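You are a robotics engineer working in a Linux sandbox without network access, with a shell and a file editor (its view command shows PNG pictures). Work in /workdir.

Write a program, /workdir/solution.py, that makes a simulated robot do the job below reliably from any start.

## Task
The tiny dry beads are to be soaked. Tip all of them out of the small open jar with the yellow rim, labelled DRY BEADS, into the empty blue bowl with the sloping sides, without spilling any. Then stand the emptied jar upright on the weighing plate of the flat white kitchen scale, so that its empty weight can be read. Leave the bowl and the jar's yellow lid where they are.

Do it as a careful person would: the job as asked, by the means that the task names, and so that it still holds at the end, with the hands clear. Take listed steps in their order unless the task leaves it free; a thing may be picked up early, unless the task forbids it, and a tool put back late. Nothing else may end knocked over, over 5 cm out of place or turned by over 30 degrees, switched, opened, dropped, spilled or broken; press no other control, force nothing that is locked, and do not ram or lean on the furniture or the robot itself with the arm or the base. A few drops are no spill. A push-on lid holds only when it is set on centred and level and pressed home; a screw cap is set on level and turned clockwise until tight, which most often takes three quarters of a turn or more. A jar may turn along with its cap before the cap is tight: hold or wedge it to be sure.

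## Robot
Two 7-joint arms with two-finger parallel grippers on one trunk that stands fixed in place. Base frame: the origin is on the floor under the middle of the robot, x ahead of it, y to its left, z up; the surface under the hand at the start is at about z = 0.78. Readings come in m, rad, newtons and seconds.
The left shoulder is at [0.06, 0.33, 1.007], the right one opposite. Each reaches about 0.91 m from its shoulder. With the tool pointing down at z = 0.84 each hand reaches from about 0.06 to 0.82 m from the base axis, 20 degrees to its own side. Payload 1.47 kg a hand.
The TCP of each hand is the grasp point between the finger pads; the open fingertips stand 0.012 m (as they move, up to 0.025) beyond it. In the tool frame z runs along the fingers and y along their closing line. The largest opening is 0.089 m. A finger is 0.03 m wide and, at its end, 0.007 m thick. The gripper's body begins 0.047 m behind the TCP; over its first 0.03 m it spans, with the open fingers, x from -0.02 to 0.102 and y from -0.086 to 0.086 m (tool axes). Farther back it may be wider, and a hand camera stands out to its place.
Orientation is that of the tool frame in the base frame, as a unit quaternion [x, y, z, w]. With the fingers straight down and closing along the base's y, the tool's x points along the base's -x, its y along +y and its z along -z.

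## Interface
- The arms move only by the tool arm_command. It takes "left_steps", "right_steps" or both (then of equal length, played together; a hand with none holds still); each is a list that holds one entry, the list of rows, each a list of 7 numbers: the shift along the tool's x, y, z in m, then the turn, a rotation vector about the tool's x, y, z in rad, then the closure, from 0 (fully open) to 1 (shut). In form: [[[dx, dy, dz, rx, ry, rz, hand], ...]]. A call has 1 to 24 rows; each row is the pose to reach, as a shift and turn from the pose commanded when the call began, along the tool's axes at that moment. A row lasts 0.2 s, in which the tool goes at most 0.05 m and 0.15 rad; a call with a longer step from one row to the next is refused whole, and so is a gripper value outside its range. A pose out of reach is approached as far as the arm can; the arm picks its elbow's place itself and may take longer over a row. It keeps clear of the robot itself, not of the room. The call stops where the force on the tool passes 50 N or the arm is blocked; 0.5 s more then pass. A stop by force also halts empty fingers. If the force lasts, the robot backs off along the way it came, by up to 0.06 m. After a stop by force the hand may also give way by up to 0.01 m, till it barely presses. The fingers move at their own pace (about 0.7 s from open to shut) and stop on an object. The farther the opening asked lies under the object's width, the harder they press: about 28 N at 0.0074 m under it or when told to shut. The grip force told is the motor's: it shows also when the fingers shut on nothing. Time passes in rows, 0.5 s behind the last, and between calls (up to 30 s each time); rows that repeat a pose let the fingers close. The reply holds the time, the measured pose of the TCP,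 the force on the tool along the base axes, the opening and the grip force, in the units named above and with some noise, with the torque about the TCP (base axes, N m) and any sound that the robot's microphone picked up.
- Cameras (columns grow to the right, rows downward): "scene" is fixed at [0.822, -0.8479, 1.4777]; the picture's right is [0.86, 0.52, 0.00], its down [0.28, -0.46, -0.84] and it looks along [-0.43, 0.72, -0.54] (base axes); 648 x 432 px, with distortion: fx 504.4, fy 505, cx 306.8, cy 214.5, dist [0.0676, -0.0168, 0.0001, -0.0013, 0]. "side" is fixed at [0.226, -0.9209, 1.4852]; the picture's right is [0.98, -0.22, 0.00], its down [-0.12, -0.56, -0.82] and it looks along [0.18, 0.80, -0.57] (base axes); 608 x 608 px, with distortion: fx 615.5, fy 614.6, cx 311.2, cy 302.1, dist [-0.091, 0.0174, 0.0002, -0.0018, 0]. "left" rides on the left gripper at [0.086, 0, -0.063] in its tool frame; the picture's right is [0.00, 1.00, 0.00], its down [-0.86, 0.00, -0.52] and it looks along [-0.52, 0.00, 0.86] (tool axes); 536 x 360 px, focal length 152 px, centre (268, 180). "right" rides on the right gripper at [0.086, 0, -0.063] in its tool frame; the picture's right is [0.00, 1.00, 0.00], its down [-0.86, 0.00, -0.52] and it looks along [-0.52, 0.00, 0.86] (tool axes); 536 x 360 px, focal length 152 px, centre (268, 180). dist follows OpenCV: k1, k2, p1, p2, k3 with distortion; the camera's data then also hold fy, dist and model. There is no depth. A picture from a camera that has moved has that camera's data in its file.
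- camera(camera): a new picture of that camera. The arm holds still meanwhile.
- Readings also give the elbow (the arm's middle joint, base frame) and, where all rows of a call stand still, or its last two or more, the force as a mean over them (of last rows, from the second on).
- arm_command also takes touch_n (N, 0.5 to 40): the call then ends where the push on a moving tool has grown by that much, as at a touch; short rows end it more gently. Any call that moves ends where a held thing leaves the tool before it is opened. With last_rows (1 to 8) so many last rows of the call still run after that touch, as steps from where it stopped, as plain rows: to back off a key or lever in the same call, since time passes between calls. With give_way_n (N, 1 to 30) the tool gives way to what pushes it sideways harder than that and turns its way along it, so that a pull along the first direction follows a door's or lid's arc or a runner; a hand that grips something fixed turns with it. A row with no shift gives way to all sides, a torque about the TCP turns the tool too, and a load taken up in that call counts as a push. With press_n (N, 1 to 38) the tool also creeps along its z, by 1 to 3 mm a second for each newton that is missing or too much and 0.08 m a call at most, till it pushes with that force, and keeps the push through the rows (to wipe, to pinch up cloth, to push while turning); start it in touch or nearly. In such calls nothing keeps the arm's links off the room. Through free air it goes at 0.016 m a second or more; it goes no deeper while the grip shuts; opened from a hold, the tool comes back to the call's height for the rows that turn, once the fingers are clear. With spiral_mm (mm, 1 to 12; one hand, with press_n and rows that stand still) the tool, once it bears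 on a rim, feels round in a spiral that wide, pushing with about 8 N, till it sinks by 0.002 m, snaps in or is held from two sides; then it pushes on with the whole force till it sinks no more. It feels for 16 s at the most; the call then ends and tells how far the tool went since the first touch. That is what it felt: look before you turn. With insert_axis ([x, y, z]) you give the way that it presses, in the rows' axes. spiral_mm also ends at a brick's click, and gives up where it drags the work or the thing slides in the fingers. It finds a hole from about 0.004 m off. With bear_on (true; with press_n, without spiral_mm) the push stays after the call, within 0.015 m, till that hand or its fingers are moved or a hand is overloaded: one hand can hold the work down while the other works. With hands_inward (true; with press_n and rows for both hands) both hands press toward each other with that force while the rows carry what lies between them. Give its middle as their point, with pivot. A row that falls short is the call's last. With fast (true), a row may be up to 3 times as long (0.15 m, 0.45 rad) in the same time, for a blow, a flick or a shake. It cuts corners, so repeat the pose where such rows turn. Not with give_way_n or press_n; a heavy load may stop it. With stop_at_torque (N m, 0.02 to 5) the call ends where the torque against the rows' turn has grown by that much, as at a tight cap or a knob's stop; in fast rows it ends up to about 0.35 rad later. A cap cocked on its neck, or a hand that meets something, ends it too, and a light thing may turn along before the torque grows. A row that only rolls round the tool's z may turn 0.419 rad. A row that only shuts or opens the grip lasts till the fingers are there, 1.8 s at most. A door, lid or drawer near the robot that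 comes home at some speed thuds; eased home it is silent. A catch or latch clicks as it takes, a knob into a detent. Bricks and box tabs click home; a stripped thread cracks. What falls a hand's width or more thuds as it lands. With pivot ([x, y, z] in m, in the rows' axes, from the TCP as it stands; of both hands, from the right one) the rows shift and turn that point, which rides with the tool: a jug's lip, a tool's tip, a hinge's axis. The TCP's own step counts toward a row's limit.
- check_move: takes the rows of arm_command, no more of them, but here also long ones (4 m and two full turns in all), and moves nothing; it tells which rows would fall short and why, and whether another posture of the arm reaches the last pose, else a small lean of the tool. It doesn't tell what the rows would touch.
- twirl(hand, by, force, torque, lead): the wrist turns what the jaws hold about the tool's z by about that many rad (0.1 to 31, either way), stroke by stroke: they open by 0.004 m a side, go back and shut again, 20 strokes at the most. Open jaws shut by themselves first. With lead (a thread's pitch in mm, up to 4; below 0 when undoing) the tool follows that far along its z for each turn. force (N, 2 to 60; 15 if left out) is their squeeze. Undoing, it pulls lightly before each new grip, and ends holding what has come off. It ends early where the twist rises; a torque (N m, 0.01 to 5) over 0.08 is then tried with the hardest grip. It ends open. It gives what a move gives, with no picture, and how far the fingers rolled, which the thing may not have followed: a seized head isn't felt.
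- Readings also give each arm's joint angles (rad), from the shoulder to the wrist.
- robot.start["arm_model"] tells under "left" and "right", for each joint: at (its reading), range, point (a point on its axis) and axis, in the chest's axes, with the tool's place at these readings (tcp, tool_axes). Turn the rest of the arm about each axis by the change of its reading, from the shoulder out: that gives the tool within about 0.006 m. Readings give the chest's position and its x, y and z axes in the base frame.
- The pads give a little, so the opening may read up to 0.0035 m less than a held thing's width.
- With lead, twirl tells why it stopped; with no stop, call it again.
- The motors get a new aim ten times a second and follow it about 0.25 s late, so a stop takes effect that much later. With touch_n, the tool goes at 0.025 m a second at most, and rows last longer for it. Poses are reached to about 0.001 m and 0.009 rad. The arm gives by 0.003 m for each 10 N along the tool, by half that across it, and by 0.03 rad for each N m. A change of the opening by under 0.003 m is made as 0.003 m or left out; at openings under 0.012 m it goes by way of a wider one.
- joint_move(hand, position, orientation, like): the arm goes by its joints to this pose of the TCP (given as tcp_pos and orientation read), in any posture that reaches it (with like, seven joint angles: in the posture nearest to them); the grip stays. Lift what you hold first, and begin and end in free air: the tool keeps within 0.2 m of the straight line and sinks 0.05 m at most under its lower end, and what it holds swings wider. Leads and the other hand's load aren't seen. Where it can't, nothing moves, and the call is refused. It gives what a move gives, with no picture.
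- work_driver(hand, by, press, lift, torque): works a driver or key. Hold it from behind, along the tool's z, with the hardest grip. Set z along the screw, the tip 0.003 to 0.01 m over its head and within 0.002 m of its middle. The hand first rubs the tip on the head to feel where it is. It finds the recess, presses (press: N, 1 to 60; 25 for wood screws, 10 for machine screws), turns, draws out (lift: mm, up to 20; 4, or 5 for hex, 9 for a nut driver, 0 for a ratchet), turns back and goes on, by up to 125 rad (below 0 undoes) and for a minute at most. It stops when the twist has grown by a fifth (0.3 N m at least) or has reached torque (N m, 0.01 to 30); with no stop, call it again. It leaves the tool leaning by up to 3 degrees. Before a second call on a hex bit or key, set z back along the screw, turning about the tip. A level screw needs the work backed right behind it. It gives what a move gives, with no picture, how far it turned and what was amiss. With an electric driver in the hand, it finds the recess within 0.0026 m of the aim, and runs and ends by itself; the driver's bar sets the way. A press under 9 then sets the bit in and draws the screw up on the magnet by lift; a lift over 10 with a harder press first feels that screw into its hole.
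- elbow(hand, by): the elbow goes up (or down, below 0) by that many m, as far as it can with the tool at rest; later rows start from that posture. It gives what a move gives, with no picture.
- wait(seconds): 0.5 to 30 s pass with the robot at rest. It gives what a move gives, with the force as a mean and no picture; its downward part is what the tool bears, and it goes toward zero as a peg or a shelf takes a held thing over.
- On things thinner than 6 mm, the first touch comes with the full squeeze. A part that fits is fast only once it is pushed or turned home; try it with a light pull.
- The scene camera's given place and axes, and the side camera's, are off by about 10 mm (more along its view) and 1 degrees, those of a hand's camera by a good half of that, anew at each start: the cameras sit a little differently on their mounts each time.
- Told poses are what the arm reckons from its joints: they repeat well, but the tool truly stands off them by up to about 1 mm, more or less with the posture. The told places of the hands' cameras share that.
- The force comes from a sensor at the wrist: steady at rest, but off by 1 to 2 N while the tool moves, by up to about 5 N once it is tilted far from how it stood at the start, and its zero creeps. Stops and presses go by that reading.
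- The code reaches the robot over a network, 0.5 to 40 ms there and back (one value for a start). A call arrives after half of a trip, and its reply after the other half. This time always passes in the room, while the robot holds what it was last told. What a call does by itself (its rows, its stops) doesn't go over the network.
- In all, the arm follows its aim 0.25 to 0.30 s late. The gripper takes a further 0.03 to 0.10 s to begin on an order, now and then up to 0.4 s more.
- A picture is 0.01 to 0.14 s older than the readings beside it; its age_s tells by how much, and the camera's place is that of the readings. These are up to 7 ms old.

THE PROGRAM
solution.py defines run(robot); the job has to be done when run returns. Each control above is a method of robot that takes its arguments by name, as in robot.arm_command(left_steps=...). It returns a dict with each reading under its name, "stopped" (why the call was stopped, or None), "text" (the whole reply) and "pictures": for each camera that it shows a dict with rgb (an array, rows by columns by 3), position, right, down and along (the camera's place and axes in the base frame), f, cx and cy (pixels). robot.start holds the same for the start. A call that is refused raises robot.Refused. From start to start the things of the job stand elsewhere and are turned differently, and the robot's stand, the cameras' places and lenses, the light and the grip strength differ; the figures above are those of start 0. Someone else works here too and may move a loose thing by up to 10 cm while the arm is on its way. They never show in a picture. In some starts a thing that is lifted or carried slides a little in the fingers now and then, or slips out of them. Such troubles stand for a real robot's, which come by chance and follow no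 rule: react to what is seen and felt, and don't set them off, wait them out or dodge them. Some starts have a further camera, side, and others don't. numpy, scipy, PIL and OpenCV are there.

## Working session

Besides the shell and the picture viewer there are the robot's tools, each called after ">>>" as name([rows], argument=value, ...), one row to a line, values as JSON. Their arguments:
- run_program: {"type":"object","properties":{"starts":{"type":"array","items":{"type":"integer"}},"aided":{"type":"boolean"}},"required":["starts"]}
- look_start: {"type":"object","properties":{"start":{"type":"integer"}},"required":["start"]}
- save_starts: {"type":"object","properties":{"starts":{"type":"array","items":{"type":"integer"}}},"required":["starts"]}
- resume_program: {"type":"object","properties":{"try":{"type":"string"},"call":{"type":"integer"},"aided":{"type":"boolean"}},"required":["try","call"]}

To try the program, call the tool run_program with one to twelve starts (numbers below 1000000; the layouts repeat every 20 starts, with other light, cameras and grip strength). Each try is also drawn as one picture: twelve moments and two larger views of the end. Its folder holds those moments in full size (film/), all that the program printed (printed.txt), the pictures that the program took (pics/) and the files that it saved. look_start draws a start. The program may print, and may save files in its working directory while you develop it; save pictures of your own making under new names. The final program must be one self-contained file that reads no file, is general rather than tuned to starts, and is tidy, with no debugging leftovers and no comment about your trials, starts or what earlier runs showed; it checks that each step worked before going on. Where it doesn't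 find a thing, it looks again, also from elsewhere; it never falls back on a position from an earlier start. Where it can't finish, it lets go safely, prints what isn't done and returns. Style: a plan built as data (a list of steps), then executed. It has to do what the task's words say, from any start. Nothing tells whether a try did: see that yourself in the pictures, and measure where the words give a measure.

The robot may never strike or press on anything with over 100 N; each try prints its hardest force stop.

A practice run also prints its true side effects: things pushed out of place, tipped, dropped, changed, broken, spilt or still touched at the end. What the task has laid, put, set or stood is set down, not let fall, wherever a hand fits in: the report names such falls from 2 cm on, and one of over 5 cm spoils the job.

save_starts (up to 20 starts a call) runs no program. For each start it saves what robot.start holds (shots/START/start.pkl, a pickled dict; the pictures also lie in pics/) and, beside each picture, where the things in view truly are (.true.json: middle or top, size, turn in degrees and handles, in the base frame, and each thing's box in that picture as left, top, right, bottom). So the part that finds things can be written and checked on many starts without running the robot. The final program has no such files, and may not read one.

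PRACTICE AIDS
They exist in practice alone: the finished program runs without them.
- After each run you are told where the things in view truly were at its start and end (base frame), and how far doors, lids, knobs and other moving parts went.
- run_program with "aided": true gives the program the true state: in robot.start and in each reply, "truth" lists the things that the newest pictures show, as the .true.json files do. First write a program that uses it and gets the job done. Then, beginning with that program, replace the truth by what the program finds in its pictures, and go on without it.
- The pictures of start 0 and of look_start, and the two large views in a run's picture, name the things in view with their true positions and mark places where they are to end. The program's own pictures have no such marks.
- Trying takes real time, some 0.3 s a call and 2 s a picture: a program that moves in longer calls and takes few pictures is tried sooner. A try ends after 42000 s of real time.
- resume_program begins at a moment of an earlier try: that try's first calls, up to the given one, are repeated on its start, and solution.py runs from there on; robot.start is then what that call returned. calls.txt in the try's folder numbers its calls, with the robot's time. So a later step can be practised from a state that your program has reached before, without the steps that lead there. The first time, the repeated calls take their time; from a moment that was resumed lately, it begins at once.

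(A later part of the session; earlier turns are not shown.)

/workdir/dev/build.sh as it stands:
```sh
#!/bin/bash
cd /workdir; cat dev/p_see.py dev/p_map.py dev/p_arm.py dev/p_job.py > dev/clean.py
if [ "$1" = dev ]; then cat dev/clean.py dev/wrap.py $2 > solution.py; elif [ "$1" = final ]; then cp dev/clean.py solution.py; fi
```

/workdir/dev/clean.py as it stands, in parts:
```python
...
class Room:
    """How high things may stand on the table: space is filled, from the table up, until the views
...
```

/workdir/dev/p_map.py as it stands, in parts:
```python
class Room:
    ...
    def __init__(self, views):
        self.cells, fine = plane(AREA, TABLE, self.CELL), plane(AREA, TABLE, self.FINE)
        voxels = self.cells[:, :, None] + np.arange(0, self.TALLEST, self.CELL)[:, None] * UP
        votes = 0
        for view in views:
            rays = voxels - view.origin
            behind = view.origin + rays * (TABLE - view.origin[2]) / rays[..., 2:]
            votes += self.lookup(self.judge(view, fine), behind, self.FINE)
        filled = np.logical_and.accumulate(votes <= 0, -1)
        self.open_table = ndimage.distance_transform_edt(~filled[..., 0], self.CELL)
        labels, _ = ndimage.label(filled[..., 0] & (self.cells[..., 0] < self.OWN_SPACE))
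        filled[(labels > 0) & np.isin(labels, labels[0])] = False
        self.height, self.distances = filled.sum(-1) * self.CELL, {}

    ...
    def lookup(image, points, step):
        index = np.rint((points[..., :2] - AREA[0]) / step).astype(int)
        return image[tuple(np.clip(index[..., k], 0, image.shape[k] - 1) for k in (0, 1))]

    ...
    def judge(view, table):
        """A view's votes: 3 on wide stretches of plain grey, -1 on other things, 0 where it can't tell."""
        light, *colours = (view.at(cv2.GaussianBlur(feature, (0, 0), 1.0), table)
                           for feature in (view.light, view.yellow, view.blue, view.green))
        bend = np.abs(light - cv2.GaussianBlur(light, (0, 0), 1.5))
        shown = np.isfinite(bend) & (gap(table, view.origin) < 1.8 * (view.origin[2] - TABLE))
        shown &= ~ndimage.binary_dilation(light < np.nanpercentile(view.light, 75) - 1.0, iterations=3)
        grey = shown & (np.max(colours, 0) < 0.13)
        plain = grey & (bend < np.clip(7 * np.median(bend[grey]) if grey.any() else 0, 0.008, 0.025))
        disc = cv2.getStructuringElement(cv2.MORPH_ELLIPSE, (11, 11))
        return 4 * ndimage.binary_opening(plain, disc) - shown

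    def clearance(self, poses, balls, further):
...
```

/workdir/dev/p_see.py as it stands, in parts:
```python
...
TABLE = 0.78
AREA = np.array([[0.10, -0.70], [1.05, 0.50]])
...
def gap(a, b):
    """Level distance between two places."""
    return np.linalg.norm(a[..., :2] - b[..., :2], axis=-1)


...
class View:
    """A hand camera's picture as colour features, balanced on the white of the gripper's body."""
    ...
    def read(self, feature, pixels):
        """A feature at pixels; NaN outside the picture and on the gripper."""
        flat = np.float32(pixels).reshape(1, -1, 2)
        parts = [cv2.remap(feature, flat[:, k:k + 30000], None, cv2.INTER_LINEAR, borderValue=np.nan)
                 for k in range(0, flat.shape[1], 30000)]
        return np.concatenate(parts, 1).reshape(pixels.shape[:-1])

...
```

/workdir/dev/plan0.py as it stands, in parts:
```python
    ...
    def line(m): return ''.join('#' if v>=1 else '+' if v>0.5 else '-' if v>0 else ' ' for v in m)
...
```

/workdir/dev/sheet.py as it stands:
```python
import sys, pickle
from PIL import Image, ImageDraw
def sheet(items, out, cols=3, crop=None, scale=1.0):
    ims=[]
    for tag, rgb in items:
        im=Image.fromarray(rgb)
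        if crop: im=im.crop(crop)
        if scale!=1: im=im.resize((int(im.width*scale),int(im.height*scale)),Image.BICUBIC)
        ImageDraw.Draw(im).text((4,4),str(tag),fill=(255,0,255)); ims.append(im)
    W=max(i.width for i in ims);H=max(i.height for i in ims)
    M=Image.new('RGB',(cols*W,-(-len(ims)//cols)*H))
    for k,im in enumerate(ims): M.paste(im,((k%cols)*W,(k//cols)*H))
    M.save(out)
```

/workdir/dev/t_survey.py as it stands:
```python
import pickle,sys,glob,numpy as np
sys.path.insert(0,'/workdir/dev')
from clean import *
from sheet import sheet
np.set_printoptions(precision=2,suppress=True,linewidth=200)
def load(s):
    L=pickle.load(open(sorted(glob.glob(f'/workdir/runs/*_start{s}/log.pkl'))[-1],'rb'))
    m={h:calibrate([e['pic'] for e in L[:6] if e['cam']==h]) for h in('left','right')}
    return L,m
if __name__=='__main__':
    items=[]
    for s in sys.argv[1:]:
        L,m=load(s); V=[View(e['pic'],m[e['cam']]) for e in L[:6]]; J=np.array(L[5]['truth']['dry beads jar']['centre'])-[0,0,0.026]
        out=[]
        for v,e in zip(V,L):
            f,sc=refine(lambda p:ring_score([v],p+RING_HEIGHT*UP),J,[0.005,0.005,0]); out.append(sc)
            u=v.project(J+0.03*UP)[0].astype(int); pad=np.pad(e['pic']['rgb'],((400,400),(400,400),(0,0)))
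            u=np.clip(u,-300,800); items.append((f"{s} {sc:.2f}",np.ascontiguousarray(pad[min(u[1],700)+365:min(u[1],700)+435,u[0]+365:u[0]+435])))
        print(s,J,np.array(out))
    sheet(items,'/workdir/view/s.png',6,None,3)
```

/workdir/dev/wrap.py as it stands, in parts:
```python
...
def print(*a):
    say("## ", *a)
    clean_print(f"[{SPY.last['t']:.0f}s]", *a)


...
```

>>> run_program(starts=[141,142,143,144,145,146,147,148,149,150], aided=true)

```text
start 141: the program ran to its end; ended at 754 s after 387 calls; force stops 1, the hardest at 50 N; side effects: dry bead jar tipped; dry bead jar was dropped, not set down; picture: runs/015_start141/film.png
truly, at the start (base frame, m): dry beads jar middle [0.299, -0.158, 0.806], turned 66.0 degrees; soaking bowl middle [0.519, 0.135, 0.81], turned -126.0 degrees; kitchen scale pan top [0.835, 0.09, 0.798], turned -90.0 degrees; dry beads jar lid middle [0.43, -0.35, 0.786], turned -90.0 degrees
truly, at the end (base frame, m): dry beads jar middle [0.658, 0.174, 0.807], turned -143.0 degrees; soaking bowl middle [0.519, 0.135, 0.81], turned -126.0 degrees; kitchen scale pan top [0.835, 0.09, 0.798], turned -90.0 degrees; dry beads jar lid middle [0.43, -0.35, 0.786], turned -90.0 degrees
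truly, parts that move: kitchen scale tare button slides from 0 (shut) to 2 (open) mm: -0 at the start, -0 to -0 on the way, -0 at the end; dial turns from 0 (shut) to 355 (open) degrees: 0 at the start, 0 to 0 on the way, 0 at the end; top craft drawer unit drawer slides from 0 (shut) to 365 (open) mm: 0 at the start, 0 to 0 on the way, 0 at the end; ink pad lid turns from 0 (shut) to 176 (open) degrees: 176 at the start, 176 to 176 on the way, 176 at the end; rubber roll turns from 0 (shut) to 360 (open) degrees: 0 at the start, 0 to 0 on the way, 0 at the end
[97s] Could not stand the jar on the scale: the left hand did not get there: out of reach.
[204s] Could not find the jar, the bowl and the scale: the jar could not be made out.
[310s] Could not find the jar, the bowl and the scale: the jar could not be made out.
[402s] Could not find the jar, the bowl and the scale: the jar could not be made out.
[484s] Could not find the jar, the bowl and the scale: the jar could not be made out.
[577s] Could not find the jar, the bowl and the scale: the jar could not be made out.
[658s] Could not find the jar, the bowl and the scale: the jar could not be made out.
[750s] Could not find the jar, the bowl and the scale: the jar could not be made out.
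[754s] Not done: standing the jar on the scale.

start 142: the program ran to its end; ended at 120 s after 63 calls; force stops 0; side effects: none; picture: runs/015_start142/film.png
truly, at the start (base frame, m): dry beads jar middle [0.312, -0.269, 0.806], turned -118.0 degrees; soaking bowl middle [0.435, 0.008, 0.81], turned -152.0 degrees; kitchen scale pan top [0.768, 0.078, 0.798], turned -90.0 degrees; dry beads jar lid middle [0.43, -0.3, 0.786], turned -90.0 degrees; kitchen scale tare button middle [0.664, 0.023, 0.799], slid to -0.0 (shut 0.0, open 0.002)
truly, at the end (base frame, m): dry beads jar middle [0.769, 0.083, 0.824], turned -30.0 degrees; soaking bowl middle [0.435, 0.008, 0.81], turned -152.0 degrees; kitchen scale pan top [0.768, 0.078, 0.798], turned -90.0 degrees; dry beads jar lid middle [0.43, -0.3, 0.786], turned -90.0 degrees; orange tape liner middle [0.635, -0.551, 0.79], its own corners [[0.581, -0.529, 0.79], [0.585, -0.58, 0.79], [0.69, -0.572, 0.79], [0.686, -0.521, 0.79]], 100% lying open
truly, parts that move: kitchen scale tare button slides from 0 (shut) to 2 (open) mm: -0 at the start, -0 to -0 on the way, -0 at the end; dial turns from 0 (shut) to 355 (open) degrees: 0 at the start, 0 to 0 on the way, 0 at the end; top craft drawer unit drawer slides from 0 (shut) to 365 (open) mm: 0 at the start, 0 to 0 on the way, 0 at the end
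[120s] Done: the beads are in the bowl, the jar is on the scale.

start 143: the program ran to its end; ended at 115 s after 59 calls; force stops 0; side effects: none; picture: runs/015_start143/film.png
truly, at the start (base frame, m): dry beads jar middle [0.237, -0.078, 0.806], turned -161.0 degrees; soaking bowl middle [0.361, 0.216, 0.81], turned 28.0 degrees; kitchen scale pan top [0.687, 0.19, 0.798], turned -90.0 degrees; spoon middle [0.474, -0.14, 0.789], turned -82.0 degrees; bead bowl middle [0.609, -0.14, 0.808], turned -90.0 degrees; dry beads jar lid middle [0.38, -0.25, 0.786], turned -90.0 degrees; kitchen scale tare button middle [0.583, 0.135, 0.799], slid to -0.0 (shut 0.0, open 0.002)
truly, at the end (base frame, m): dry beads jar middle [0.685, 0.186, 0.824], turned 8.0 degrees; soaking bowl middle [0.361, 0.216, 0.81], turned 28.0 degrees; kitchen scale pan top [0.687, 0.19, 0.798], turned -90.0 degrees; orange tape liner middle [0.586, -0.501, 0.79], its own corners [[0.531, -0.479, 0.79], [0.535, -0.53, 0.79], [0.64, -0.522, 0.79], [0.636, -0.471, 0.79]], 100% lying open; clear phone case middle [0.599, -0.499, 0.785], turned -86.0 degrees; gift card middle [0.66, 0.53, 0.871], turned -86.0 degrees; phone middle [0.599, -0.499, 0.785], turned -86.0 degrees; dry beads jar lid middle [0.38, -0.25, 0.786], turned -90.0 degrees
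truly, parts that move: kitchen scale tare button slides from 0 (shut) to 2 (open) mm: -0 at the start, -0 to -0 on the way, -0 at the end; dial turns from 0 (shut) to 355 (open) degrees: 0 at the start, 0 to 0 on the way, 0 at the end; top craft drawer unit drawer slides from 0 (shut) to 365 (open) mm: 0 at the start, 0 to 0 on the way, 0 at the end; ink pad lid turns from 0 (shut) to 176 (open) degrees: 176 at the start, 176 to 176 on the way, 176 at the end
[115s] Done: the beads are in the bowl, the jar is on the scale.

start 144: the program ran to its end; ended at 112 s after 59 calls; force stops 0; side effects: none; picture: runs/015_start144/film.png
truly, at the start (base frame, m): dry beads jar middle [0.276, 0.007, 0.806], turned -21.0 degrees; soaking bowl middle [0.335, -0.15, 0.81], turned -90.0 degrees; kitchen scale pan top [0.738, 0.14, 0.798], turned -90.0 degrees; dry beads jar lid middle [0.43, -0.3, 0.786], turned -90.0 degrees; spoon middle [0.525, -0.19, 0.789], turned -82.0 degrees
truly, at the end (base frame, m): dry beads jar middle [0.739, 0.139, 0.824], turned 22.0 degrees; soaking bowl middle [0.335, -0.15, 0.81], turned -90.0 degrees; kitchen scale pan top [0.738, 0.14, 0.798], turned -90.0 degrees; dry beads jar lid middle [0.43, -0.3, 0.786], turned -90.0 degrees
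truly, parts that move: kitchen scale tare button slides from 0 (shut) to 2 (open) mm: -0 at the start, -0 to -0 on the way, -0 at the end; dial turns from 0 (shut) to 355 (open) degrees: 0 at the start, 0 to 0 on the way, 0 at the end; top craft drawer unit drawer slides from 0 (shut) to 365 (open) mm: 0 at the start, 0 to 0 on the way, 0 at the end
[112s] Done: the beads are in the bowl, the jar is on the scale.

start 145: the program ran to its end; ended at 125 s after 64 calls; force stops 0; side effects: none; picture: runs/015_start145/film.png
truly, at the start (base frame, m): dry beads jar middle [0.483, -0.326, 0.806], turned 141.0 degrees; soaking bowl middle [0.404, 0.097, 0.81], turned -146.0 degrees; kitchen scale pan top [0.801, 0.19, 0.798], turned -90.0 degrees; dry beads jar lid middle [0.43, -0.25, 0.786], turned -90.0 degrees; spoon middle [0.588, -0.14, 0.789], turned -82.0 degrees
truly, at the end (base frame, m): dry beads jar middle [0.801, 0.19, 0.824], turned -165.0 degrees; soaking bowl middle [0.404, 0.097, 0.81], turned -146.0 degrees; kitchen scale pan top [0.801, 0.19, 0.798], turned -90.0 degrees; dry beads jar lid middle [0.43, -0.25, 0.786], turned -90.0 degrees
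truly, parts that move: kitchen scale tare button slides from 0 (shut) to 2 (open) mm: -0 at the start, -0 to -0 on the way, -0 at the end; dial turns from 0 (shut) to 355 (open) degrees: 0 at the start, 0 to 0 on the way, 0 at the end; phone power key slides from 0 (shut) to 0 (open) mm: -0 at the start, -0 to -0 on the way, -0 at the end; top craft drawer unit drawer slides from 0 (shut) to 365 (open) mm: 0 at the start, 0 to 0 on the way, 0 at the end
[125s] Done: the beads are in the bowl, the jar is on the scale.

start 146: the program ran to its end; ended at 128 s after 65 calls; force stops 0; side effects: none; picture: runs/015_start146/film.png
truly, at the start (base frame, m): dry beads jar middle [0.475, -0.232, 0.806], turned -116.0 degrees; soaking bowl middle [0.412, 0.098, 0.81], turned -32.0 degrees; kitchen scale pan top [0.834, 0.09, 0.798], turned -90.0 degrees; dry beads jar lid middle [0.43, -0.35, 0.786], turned -90.0 degrees
truly, at the end (base frame, m): dry beads jar middle [0.836, 0.09, 0.824], turned -63.0 degrees; soaking bowl middle [0.412, 0.098, 0.81], turned -32.0 degrees; kitchen scale pan top [0.834, 0.09, 0.798], turned -90.0 degrees; dry beads jar lid middle [0.43, -0.35, 0.786], turned -90.0 degrees
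truly, parts that move: kitchen scale tare button slides from 0 (shut) to 2 (open) mm: -0 at the start, -0 to -0 on the way, -0 at the end; dial turns from 0 (shut) to 355 (open) degrees: 0 at the start, 0 to 0 on the way, 0 at the end; phone power key slides from 0 (shut) to 0 (open) mm: -0 at the start, -0 to -0 on the way, -0 at the end; top craft drawer unit drawer slides from 0 (shut) to 365 (open) mm: 0 at the start, 0 to 0 on the way, 0 at the end; second craft drawer unit drawer slides from 0 (shut) to 365 (open) mm: 0 at the start, 0 to 0 on the way, 0 at the end
[128s] Done: the beads are in the bowl, the jar is on the scale.

start 147: the program ran to its end; ended at 127 s after 64 calls; force stops 0; side effects: none; picture: runs/015_start147/film.png
truly, at the start (base frame, m): dry beads jar middle [0.386, -0.226, 0.806], turned 42.0 degrees; soaking bowl middle [0.545, 0.113, 0.81], turned -131.0 degrees; kitchen scale pan top [0.818, 0.041, 0.798], turned -90.0 degrees; dry beads jar lid middle [0.48, -0.35, 0.786], turned -90.0 degrees
truly, at the end (base frame, m): dry beads jar middle [0.823, 0.038, 0.824], turned 147.0 degrees; soaking bowl middle [0.545, 0.113, 0.81], turned -131.0 degrees; kitchen scale pan top [0.818, 0.041, 0.798], turned -90.0 degrees; dry beads jar lid middle [0.48, -0.35, 0.786], turned -90.0 degrees
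truly, parts that move: kitchen scale tare button slides from 0 (shut) to 2 (open) mm: -0 at the start, -0 to -0 on the way, -0 at the end; top craft drawer unit drawer slides from 0 (shut) to 365 (open) mm: 0 at the start, 0 to 0 on the way, 0 at the end
[127s] Done: the beads are in the bowl, the jar is on the scale.

start 148: the program ran to its end; ended at 112 s after 60 calls; force stops 0; side effects: none; picture: runs/015_start148/film.png
truly, at the start (base frame, m): dry beads jar middle [0.32, 0.004, 0.806], turned 46.0 degrees; soaking bowl middle [0.422, 0.192, 0.81], turned 135.0 degrees; kitchen scale pan top [0.821, 0.19, 0.798], turned -90.0 degrees
truly, at the end (base frame, m): dry beads jar middle [0.821, 0.193, 0.824], turned 144.0 degrees; soaking bowl middle [0.422, 0.192, 0.81], turned 135.0 degrees; kitchen scale pan top [0.821, 0.19, 0.798], turned -90.0 degrees; dry beads jar lid middle [0.43, -0.25, 0.786], turned -90.0 degrees
truly, parts that move: kitchen scale tare button slides from 0 (shut) to 2 (open) mm: -0 at the start, -0 to -0 on the way, -0 at the end; dial turns from 0 (shut) to 355 (open) degrees: 0 at the start, 0 to 0 on the way, 0 at the end; top craft drawer unit drawer slides from 0 (shut) to 365 (open) mm: 0 at the start, 0 to 0 on the way, 0 at the end
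[112s] Done: the beads are in the bowl, the jar is on the scale.

start 149: the program ran to its end; ended at 117 s after 61 calls; force stops 0; side effects: none; picture: runs/015_start149/film.png
truly, at the start (base frame, m): dry beads jar middle [0.336, -0.244, 0.806], turned -134.0 degrees; soaking bowl middle [0.427, 0.035, 0.81], turned -95.0 degrees; kitchen scale pan top [0.768, 0.184, 0.798], turned -90.0 degrees; dry beads jar lid middle [0.43, -0.3, 0.786], turned -90.0 degrees; spoon middle [0.555, -0.146, 0.789], turned -82.0 degrees
truly, at the end (base frame, m): dry beads jar middle [0.77, 0.187, 0.824], turned -75.0 degrees; soaking bowl middle [0.427, 0.035, 0.81], turned -95.0 degrees; kitchen scale pan top [0.768, 0.184, 0.798], turned -90.0 degrees; dry beads jar lid middle [0.43, -0.3, 0.786], turned -90.0 degrees
truly, parts that move: kitchen scale tare button slides from 0 (shut) to 2 (open) mm: -0 at the start, -0 to -0 on the way, -0 at the end; dial turns from 0 (shut) to 355 (open) degrees: 0 at the start, 0 to 0 on the way, 0 at the end; top craft drawer unit drawer slides from 0 (shut) to 365 (open) mm: 0 at the start, 0 to 0 on the way, 0 at the end; second craft drawer unit drawer slides from 0 (shut) to 365 (open) mm: 0 at the start, 0 to 0 on the way, 0 at the end
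[117s] Done: the beads are in the bowl, the jar is on the scale.

start 150: the program ran to its end; ended at 114 s after 60 calls; force stops 0; side effects: none; picture: runs/015_start150/film.png
truly, at the start (base frame, m): dry beads jar middle [0.321, -0.169, 0.806], turned 0.0 degrees; soaking bowl middle [0.498, 0.116, 0.81], turned -139.0 degrees; kitchen scale pan top [0.733, 0.09, 0.798], turned -90.0 degrees; spoon middle [0.52, -0.24, 0.789], turned -82.0 degrees
truly, at the end (base frame, m): dry beads jar middle [0.737, 0.093, 0.824], turned 53.0 degrees; soaking bowl middle [0.498, 0.116, 0.81], turned -139.0 degrees; kitchen scale pan top [0.733, 0.09, 0.798], turned -90.0 degrees; dry beads jar lid middle [0.43, -0.35, 0.786], turned -90.0 degrees
truly, parts that move: kitchen scale tare button slides from 0 (shut) to 2 (open) mm: -0 at the start, -0 to -0 on the way, -0 at the end; dial turns from 0 (shut) to 355 (open) degrees: 0 at the start, 0 to 0 on the way, 0 at the end; top craft drawer unit drawer slides from 0 (shut) to 365 (open) mm: 0 at the start, 0 to 0 on the way, 0 at the end
[114s] Done: the beads are in the bowl, the jar is on the scale.
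```

```bash
cd /workdir && python3 dev/digest.py 015 | cut -c1-260; awk '/ pick_up: /{f=1} f' runs/015_start141/trace.txt | grep -v PIC | head -26 | cut -c1-420
```

```text
015_start141 jar 0.08/0.07/0.70/-/- bowl 0.67/0.34 scale 0.76/- beads [0.484] ease 0.40 slide 2 | plan ll; STOP#52 let_go/set_down/carry; STOP#53 let_go; MOVED flat-back gem [0.871, -0.782, 0.786] [0.863, -0.807, 0.786] tilt 0; MOVED flat-back gem [0.863, -0.8
015_start142 jar 0.35/0.82/0.39/0.73/0.62 bowl 0.73/0.22 scale 0.70/0.51 beads [0.566, 0.0] ease 0.88 slide 10 | plan ll
015_start143 jar 0.60/0.79/0.63/0.93/0.85 bowl 0.64/0.40 scale 0.81/0.79 beads [0.545, 0.0] ease 0.54 slide 9 | plan ll
015_start144 jar 0.40/0.63/0.56/0.79/0.65 bowl 0.68/0.51 scale 0.82/0.82 beads [0.462, 0.0] ease 0.56 slide 8 | plan rr
015_start145 jar 0.37/0.69/0.65/0.95/0.93 bowl 0.69/0.42 scale 0.83/0.89 beads [0.566, 0.0] ease 0.80 slide 5 | plan ll
015_start146 jar 0.41/0.68/0.51/0.90/0.87 bowl 0.75/0.51 scale 0.84/0.74 beads [0.58, 0.0] ease 0.70 slide 1 | plan ll
015_start147 jar 0.26/0.70/0.54/0.90/0.83 bowl 0.74/0.37 scale 0.76/0.76 beads [0.571, 0.0] ease 0.56 slide 1 | plan ll
015_start148 jar 0.31/0.79/0.71/0.93/0.90 bowl 0.70/0.42 scale 0.82/0.77 beads [0.616, 0.0] ease 0.82 slide 2 | plan ll
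015_start149 jar 0.21/0.61/0.45/0.88/0.80 bowl 0.76/0.36 scale 0.79/0.87 beads [0.635, 0.0] ease 0.56 slide 2 | plan ll
015_start150 jar 0.38/0.58/0.41/0.79/0.69 bowl 0.71/0.42 scale 0.73/0.83 beads [0.556, 0.0] ease 0.70 slide 1 | plan rr
 31   61.4 l  pick_up: [ 0.306 -0.156  0.812] hd 203 ln 42 w 0.0888 ease 2.49  
 32   62.6 l  pick_up: [ 0.306 -0.156  0.812] hd 203 ln 42 w 0.054 ease 2.49 rel [-2.205 -0.539  8.414] tilt 0 
 33   63.5 l  pour/carry: [ 0.306 -0.156  0.837] hd 203 ln 42 w 0.054 ease 2.59 rel [-2.462  0.33   8.509] tilt 0 
 34   66.3 l  pour/carry: [ 0.459 -0.011  0.841] hd 203 ln 42 w 0.054 ease 2.57 rel [-2.335  0.215  9.066] tilt 0 
 35   69.0 l  pour/carry: [0.548 0.146 0.917] hd 203 ln 42 w 0.054 ease 1.12 rel [-2.397  0.44   8.923] tilt 0 
 36        check pour: every row is in reach
 37   71.4 l  pour/aim: [0.554 0.149 0.902] hd 202 ln 2 w 0.054 ease 1.22 rel [-2.197  0.03   8.388] tilt 40 
             spot_bowl [0.517 0.137 0.839] 0.34 err [-2.167  1.5  ]
 39   73.0 l  pour/aim: [0.553 0.15  0.899] hd 203 ln -18 w 0.054 ease 1.15 rel [-1.727  0.457  8.484] tilt 60 
             spot_bowl [0.521 0.132 0.839] 0.49 err [ 1.5 -3. ]
 41   76.3 l  pour: [0.544 0.144 0.899] hd 202 ln -58 w 0.054 ease 1.47 rel [-1.157  0.561  7.354] tilt 100 
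 42   80.5 l  pour: [0.534 0.142 0.901] hd 203 ln -78 w 0.054 ease 0.88 rel [-1.223  0.725  7.815] tilt 120 
 43   84.6 l  pour: [0.526 0.138 0.912] hd 203 ln -98 w 0.054 ease 0.40 rel [-0.61  -0.024  8.015] tilt 140 
 44   86.6 l wait pour: [0.526 0.138 0.912] hd 203 ln -98 w 0.054 ease 0.40 rel [-1.375  0.067  7.871] tilt 140 
 45   89.4 l  pour: [0.55  0.148 0.894] hd 203 ln -35 w 0.054 ease 0.87 rel [-1.422  0.602  8.17 ] tilt 77 
 46   91.9 l  pour: [0.552 0.148 0.898] hd 202 ln 22 w 0.054 ease 1.65 rel [-1.357  0.608  8.301] tilt 20 
             bead_share 0.484
 48   93.3 l  pour: [0.547 0.147 0.895] hd 203 ln 42 w 0.054 ease 1.25 rel [-1.451  0.71   9.311] tilt 1 
 49   94.3 l  weigh/carry: [0.548 0.147 0.917] hd 203 ln 42 w 0.054 ease 1.12 rel [-2.02   0.267  8.738] tilt 1 
 50   97.2 l  weigh/carry: [0.671 0.115 0.873] hd 262 ln 38 w 0.054 ease 2.17 rel [-1.262 -0.734  8.916] tilt 4 
##  Could not stand the jar on the scale: the left hand did not get there: out of reach.
 51   98.2 l  let_go: [0.671 0.116 0.885] hd 262 ln 43 w 0.054 ease 2.12 rel [-1.828 -0.095  8.56 ] tilt 1 
 52   99.7 l  let_go/set_down/carry: [0.674 0.113 0.869] hd 263 ln 36 w 0.054 ease 2.16 rel [-2.248 -0.296  8.793] tilt 6 STOP stopped in row 5 (left hand): the force on the tool passed its limit at 50 N (the readings are from after the stop); the commanded pose is now the measured one stops so far: 1, the hardest at 50 N
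 53  100.6 l  let_go: [0.675 0.112 0.869] hd 263 ln 36 w 0.054 ease 2.14 rel [-1.812 -0.937  8.631] tilt 6 STOP stopped in row 2 (left hand): the force on the tool changed by as much as was asked; the commanded pose now lies on the row's line, as far along as the tool got stops so far: 1, the hardest at 50 N
 54  101.7 l  let_go: [0.675 0.112 0.869] hd 263 ln 36 w 0.0888 ease 2.14   stops so far: 1, the hardest at 50 N
 55  102.9 l  let_go/rise: [0.674 0.112 0.93 ] hd 263 ln 36 w 0.0888 ease 1.62   stops so far: 1, the hardest at 50 N
```

```bash
cd /workdir && cat > dev/t_room.py <<'EOF'
import sys; sys.path.insert(0,'/workdir/dev')
from t_survey import *
from PIL import Image, ImageDraw
import matplotlib
def draw(room,T,tag):
    h=room.height; rgb=(matplotlib.colormaps['viridis'](h/0.13)[...,:3]*255).astype(np.uint8); rgb[h==0]=235
    im=Image.fromarray(rgb[::-1,::-1]).resize((h.shape[1]*3,h.shape[0]*3),Image.NEAREST); d=ImageDraw.Draw(im)
    P=lambda x,y:((AREA[1,1]-0.005-y)*300,(AREA[1,0]-0.005-x)*300)
    pan=np.array(T['kitchen scale pan']['top'])
    for (x,y),r in((pan[:2]+[-0.078,-0.33],0.062),(pan[:2]+[0.15,-0.16],0.045)):
        u,v=P(x,y); d.ellipse([u-r*300,v-r*300,u+r*300,v+r*300],outline=(255,0,0))
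    d.line([P(0.52,pan[1]+0.15),P(1.05,pan[1]+0.15)],fill=(255,0,0)); d.text((3,3),tag,fill=(255,0,255))
    return np.array(im)
if __name__=='__main__':
    items=[]
    for s in sys.argv[1:]:
        L,m=load(s); V=[View(e['pic'],m[e['cam']]) for e in L[:6]]
        items.append(('',draw(Room(V),L[5]['truth'],s)))
    if len(sys.argv)==2:
        items+=[(k,np.array(Image.fromarray(L[k]['pic']['rgb']).resize((424,285)))) for k in (3,4,5)]
    sheet(items,'/workdir/view/s.png',4)
EOF
python3 -c "import matplotlib" 2>&1; python3 dev/t_room.py 141
```

```text
Traceback (most recent call last):
  File "<string>", line 1, in <module>
    import matplotlib
ModuleNotFoundError: No module named 'matplotlib'Traceback (most recent call last):
  File "/workdir/dev/t_room.py", line 4, in <module>
    import matplotlib
ModuleNotFoundError: No module named 'matplotlib'
```

View /workdir/view/s.png

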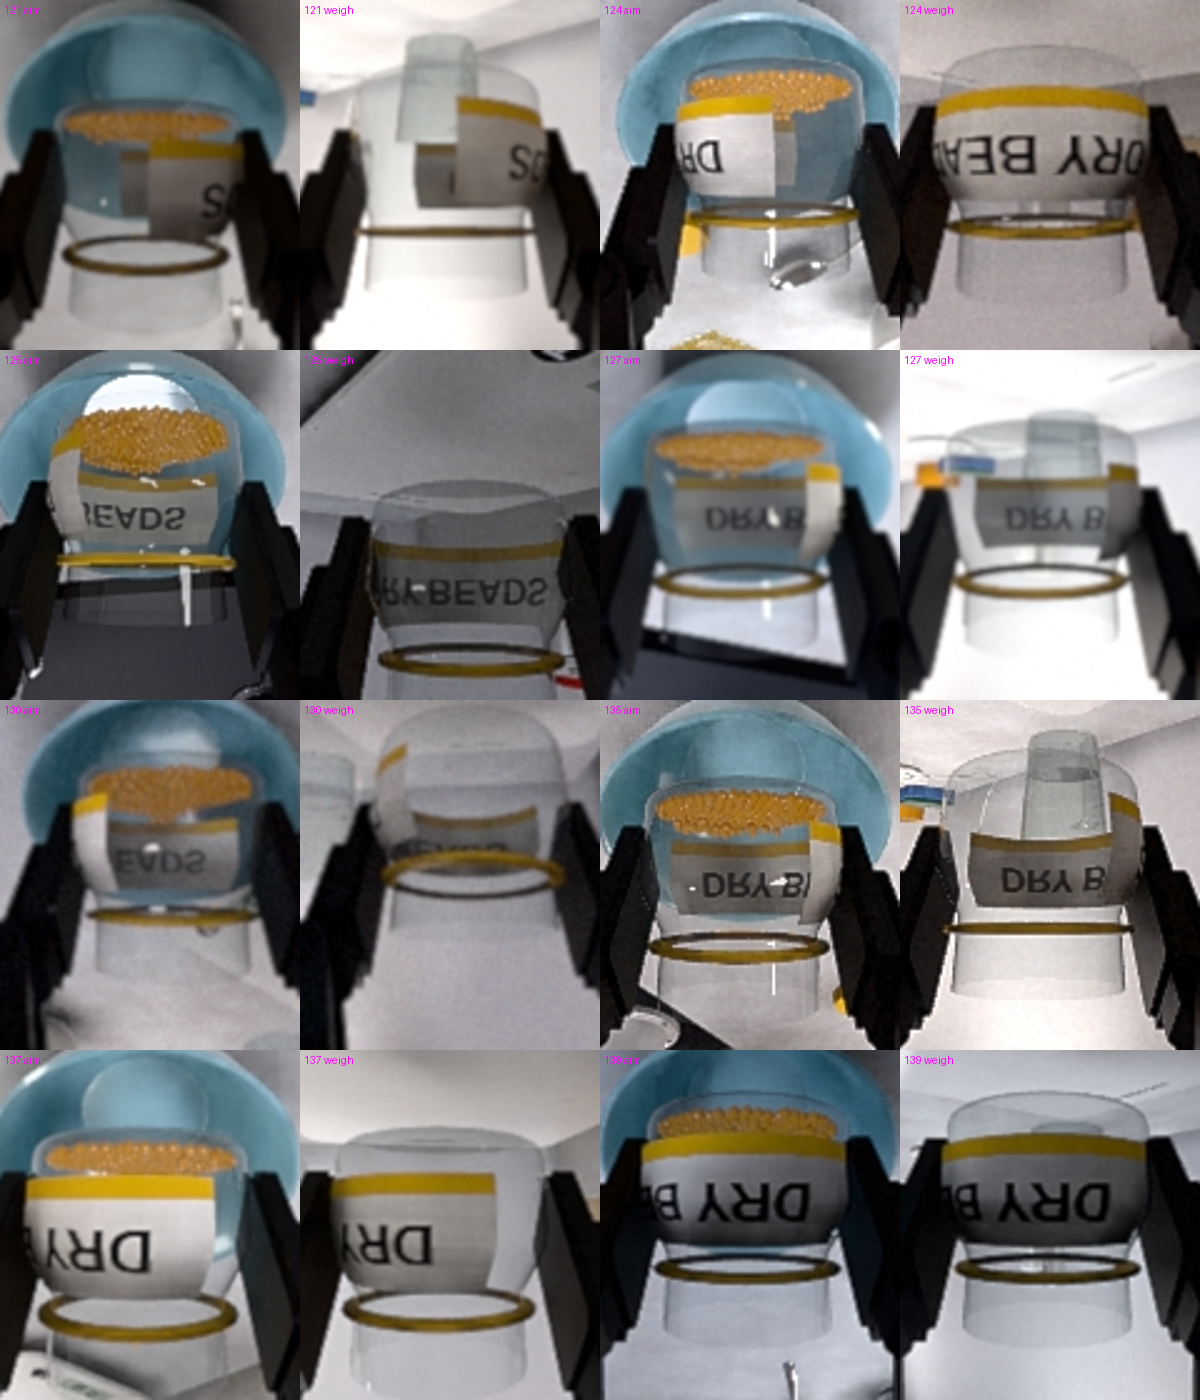

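```bash
cd /workdir && sed -i '/^import matplotlib/d; s/rgb=(matplotlib.colormaps.*astype(np.uint8);/rgb=cv2.applyColorMap(np.uint8(h\/0.13*255),cv2.COLORMAP_VIRIDIS)[...,::-1].copy();/' dev/t_room.py && python3 dev/t_room.py 141 && echo ok
```

```text
ok
```

View /workdir/view/s.png

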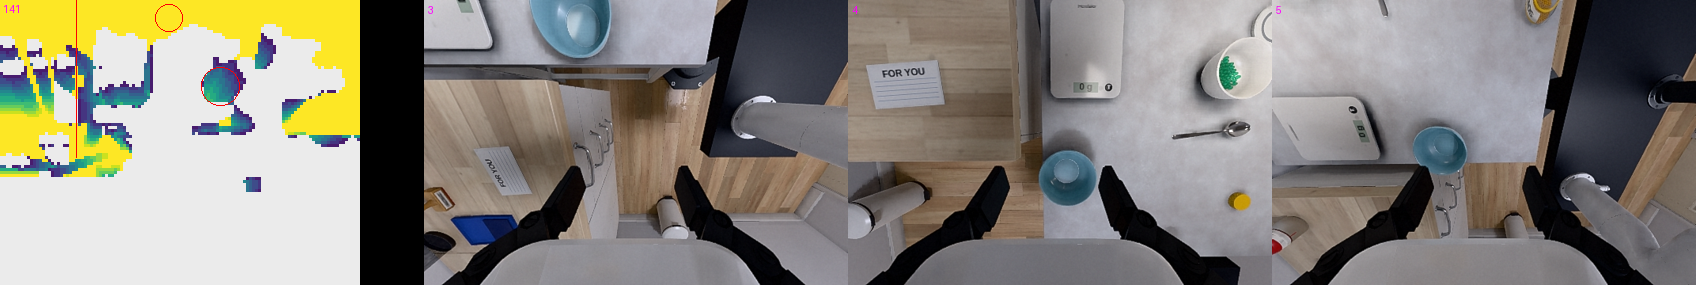

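```bash
cd /workdir && cp dev/p_map.py dev/old_map_1.py && cat > dev/t_maps.py <<'EOF'
import sys,os; sys.path.insert(0,'/workdir/dev')
from t_room import *
def views(s):
    f=f'/tmp/sv{s}.pkl'
    if not os.path.exists(f):
        L,m=load(s); pickle.dump((L[:6],m),open(f,'wb'))
    L,m=pickle.load(open(f,'rb')); return [View(e['pic'],m[e['cam']]) for e in L],L[5]['truth']
if __name__=='__main__':
    items=[]; out=[]
    for s in range(int(sys.argv[1]),int(sys.argv[2])):
        V,T=views(s); r=Room(V); c=r.cells; pan=np.array(T['kitchen scale pan']['top'])
        cab=(c[...,1]>pan[1]+0.165)&(c[...,1]<pan[1]+0.3)&(c[...,0]>0.6)&(c[...,0]<0.92)
        wb=gap(c,pan+[-0.078,-0.33,0])<0.05; jug=gap(c,pan+[0.15,-0.16,0])<0.035
        out.append(f"{s}: {np.mean(r.height[cab]<0.075):.2f} {np.mean(r.height[wb]<0.035):.2f} {np.mean(r.height[jug]<0.08):.2f} {np.mean(r.height[c[...,0]<0.9]>0):.2f}")
        items.append(('',draw(r,T,str(s))))
    print('cab/whitebowl/jug holes, filled share'); [print(' | '.join(out[k:k+5])) for k in range(0,len(out),5)]
    sheet(items,'/workdir/view/s.png',6,None,0.72)
EOF
python3 dev/t_maps.py 121 151; python3 - <<'EOF'
p='/workdir/dev/p_map.py'; s=open(p).read()
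s=s.replace('''        votes = 0
        for view in views:
            rays = voxels - view.origin
            behind = view.origin + rays * (TABLE - view.origin[2]) / rays[..., 2:]
            votes += self.lookup(self.judge(view, fine), behind, self.FINE)
''','''        verdicts, votes = [self.judge(view, fine) for view in views], 0
        patches, _ = ndimage.label(self.wide(sum(verdicts) > 0))
        tabletop = patches == 1 + np.argmax(np.bincount(patches.flat, minlength=2)[1:])
        for view, verdict in zip(views, verdicts):
            rays = voxels - view.origin
            behind = view.origin + rays * (TABLE - view.origin[2]) / rays[..., 2:]
            votes += self.lookup(np.where(tabletop, verdict, -abs(verdict)), behind, self.FINE)
''')
s=s.replace('''        disc = cv2.getStructuringElement(cv2.MORPH_ELLIPSE, (11, 11))
        return 4 * ndimage.binary_opening(plain, disc) - shown
''','''        return 4 * Room.wide(plain) - shown

    @staticmethod
    def wide(region):
        return ndimage.binary_opening(region, cv2.getStructuringElement(cv2.MORPH_ELLIPSE, (11, 11)))
''')
open(p,'w').write(s)
EOF
dev/build.sh; python3 dev/t_maps.py 121 151
```

```text
cab/whitebowl/jug holes, filled share
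121: 0.18 0.17 0.00 0.24 | 122: 0.62 0.08 0.05 0.23 | 123: 0.33 0.07 0.95 0.23 | 124: 0.27 0.12 0.05 0.21 | 125: 0.27 0.00 0.08 0.23
126: 0.19 0.13 0.00 0.24 | 127: 0.90 0.14 0.05 0.20 | 128: 0.00 0.18 0.00 0.21 | 129: 0.03 0.08 0.08 0.22 | 130: 0.33 0.14 0.88 0.25
131: 0.01 0.07 0.03 0.24 | 132: 0.70 0.13 0.00 0.22 | 133: 0.73 0.00 0.67 0.22 | 134: 0.43 0.08 0.51 0.21 | 135: 0.25 0.15 0.12 0.24
136: 0.17 0.05 0.59 0.30 | 137: 0.57 0.07 0.00 0.28 | 138: 0.75 0.03 0.90 0.23 | 139: 0.47 0.12 0.00 0.27 | 140: 0.18 0.05 0.59 0.24
141: 0.53 0.11 0.00 0.24 | 142: 0.74 0.04 0.56 0.22 | 143: 0.01 0.12 0.88 0.22 | 144: 0.56 0.24 0.88 0.20 | 145: 0.00 0.11 0.08 0.23
146: 0.63 0.20 0.00 0.23 | 147: 0.49 0.04 0.05 0.25 | 148: 0.42 0.17 0.00 0.22 | 149: 0.00 0.09 0.05 0.23 | 150: 0.52 0.19 0.54 0.28
cab/whitebowl/jug holes, filled share
121: 0.00 0.17 0.00 0.29 | 122: 0.00 0.08 0.05 0.28 | 123: 0.00 0.07 0.12 0.28 | 124: 0.00 0.09 0.05 0.26 | 125: 0.00 0.00 0.08 0.26
126: 0.00 0.05 0.00 0.29 | 127: 0.00 0.07 0.05 0.28 | 128: 0.00 0.09 0.00 0.25 | 129: 0.00 0.04 0.08 0.27 | 130: 0.00 0.14 0.12 0.28
131: 0.00 0.00 0.03 0.27 | 132: 0.02 0.09 0.00 0.25 | 133: 0.00 0.00 0.05 0.27 | 134: 0.00 0.08 0.00 0.26 | 135: 0.00 0.09 0.12 0.30
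136: 0.00 0.01 0.02 0.35 | 137: 0.00 0.00 0.00 0.38 | 138: 0.00 0.03 0.18 0.26 | 139: 0.00 0.08 0.00 0.33 | 140: 0.00 0.05 0.00 0.30
141: 0.00 0.05 0.00 0.30 | 142: 0.00 0.03 0.00 0.26 | 143: 0.00 0.12 0.05 0.26 | 144: 0.00 0.22 0.05 0.25 | 145: 0.00 0.03 0.08 0.27
146: 0.00 0.14 0.00 0.29 | 147: 0.00 0.00 0.05 0.31 | 148: 0.00 0.07 0.00 0.25 | 149: 0.00 0.05 0.05 0.27 | 150: 0.00 0.19 0.00 0.34
```

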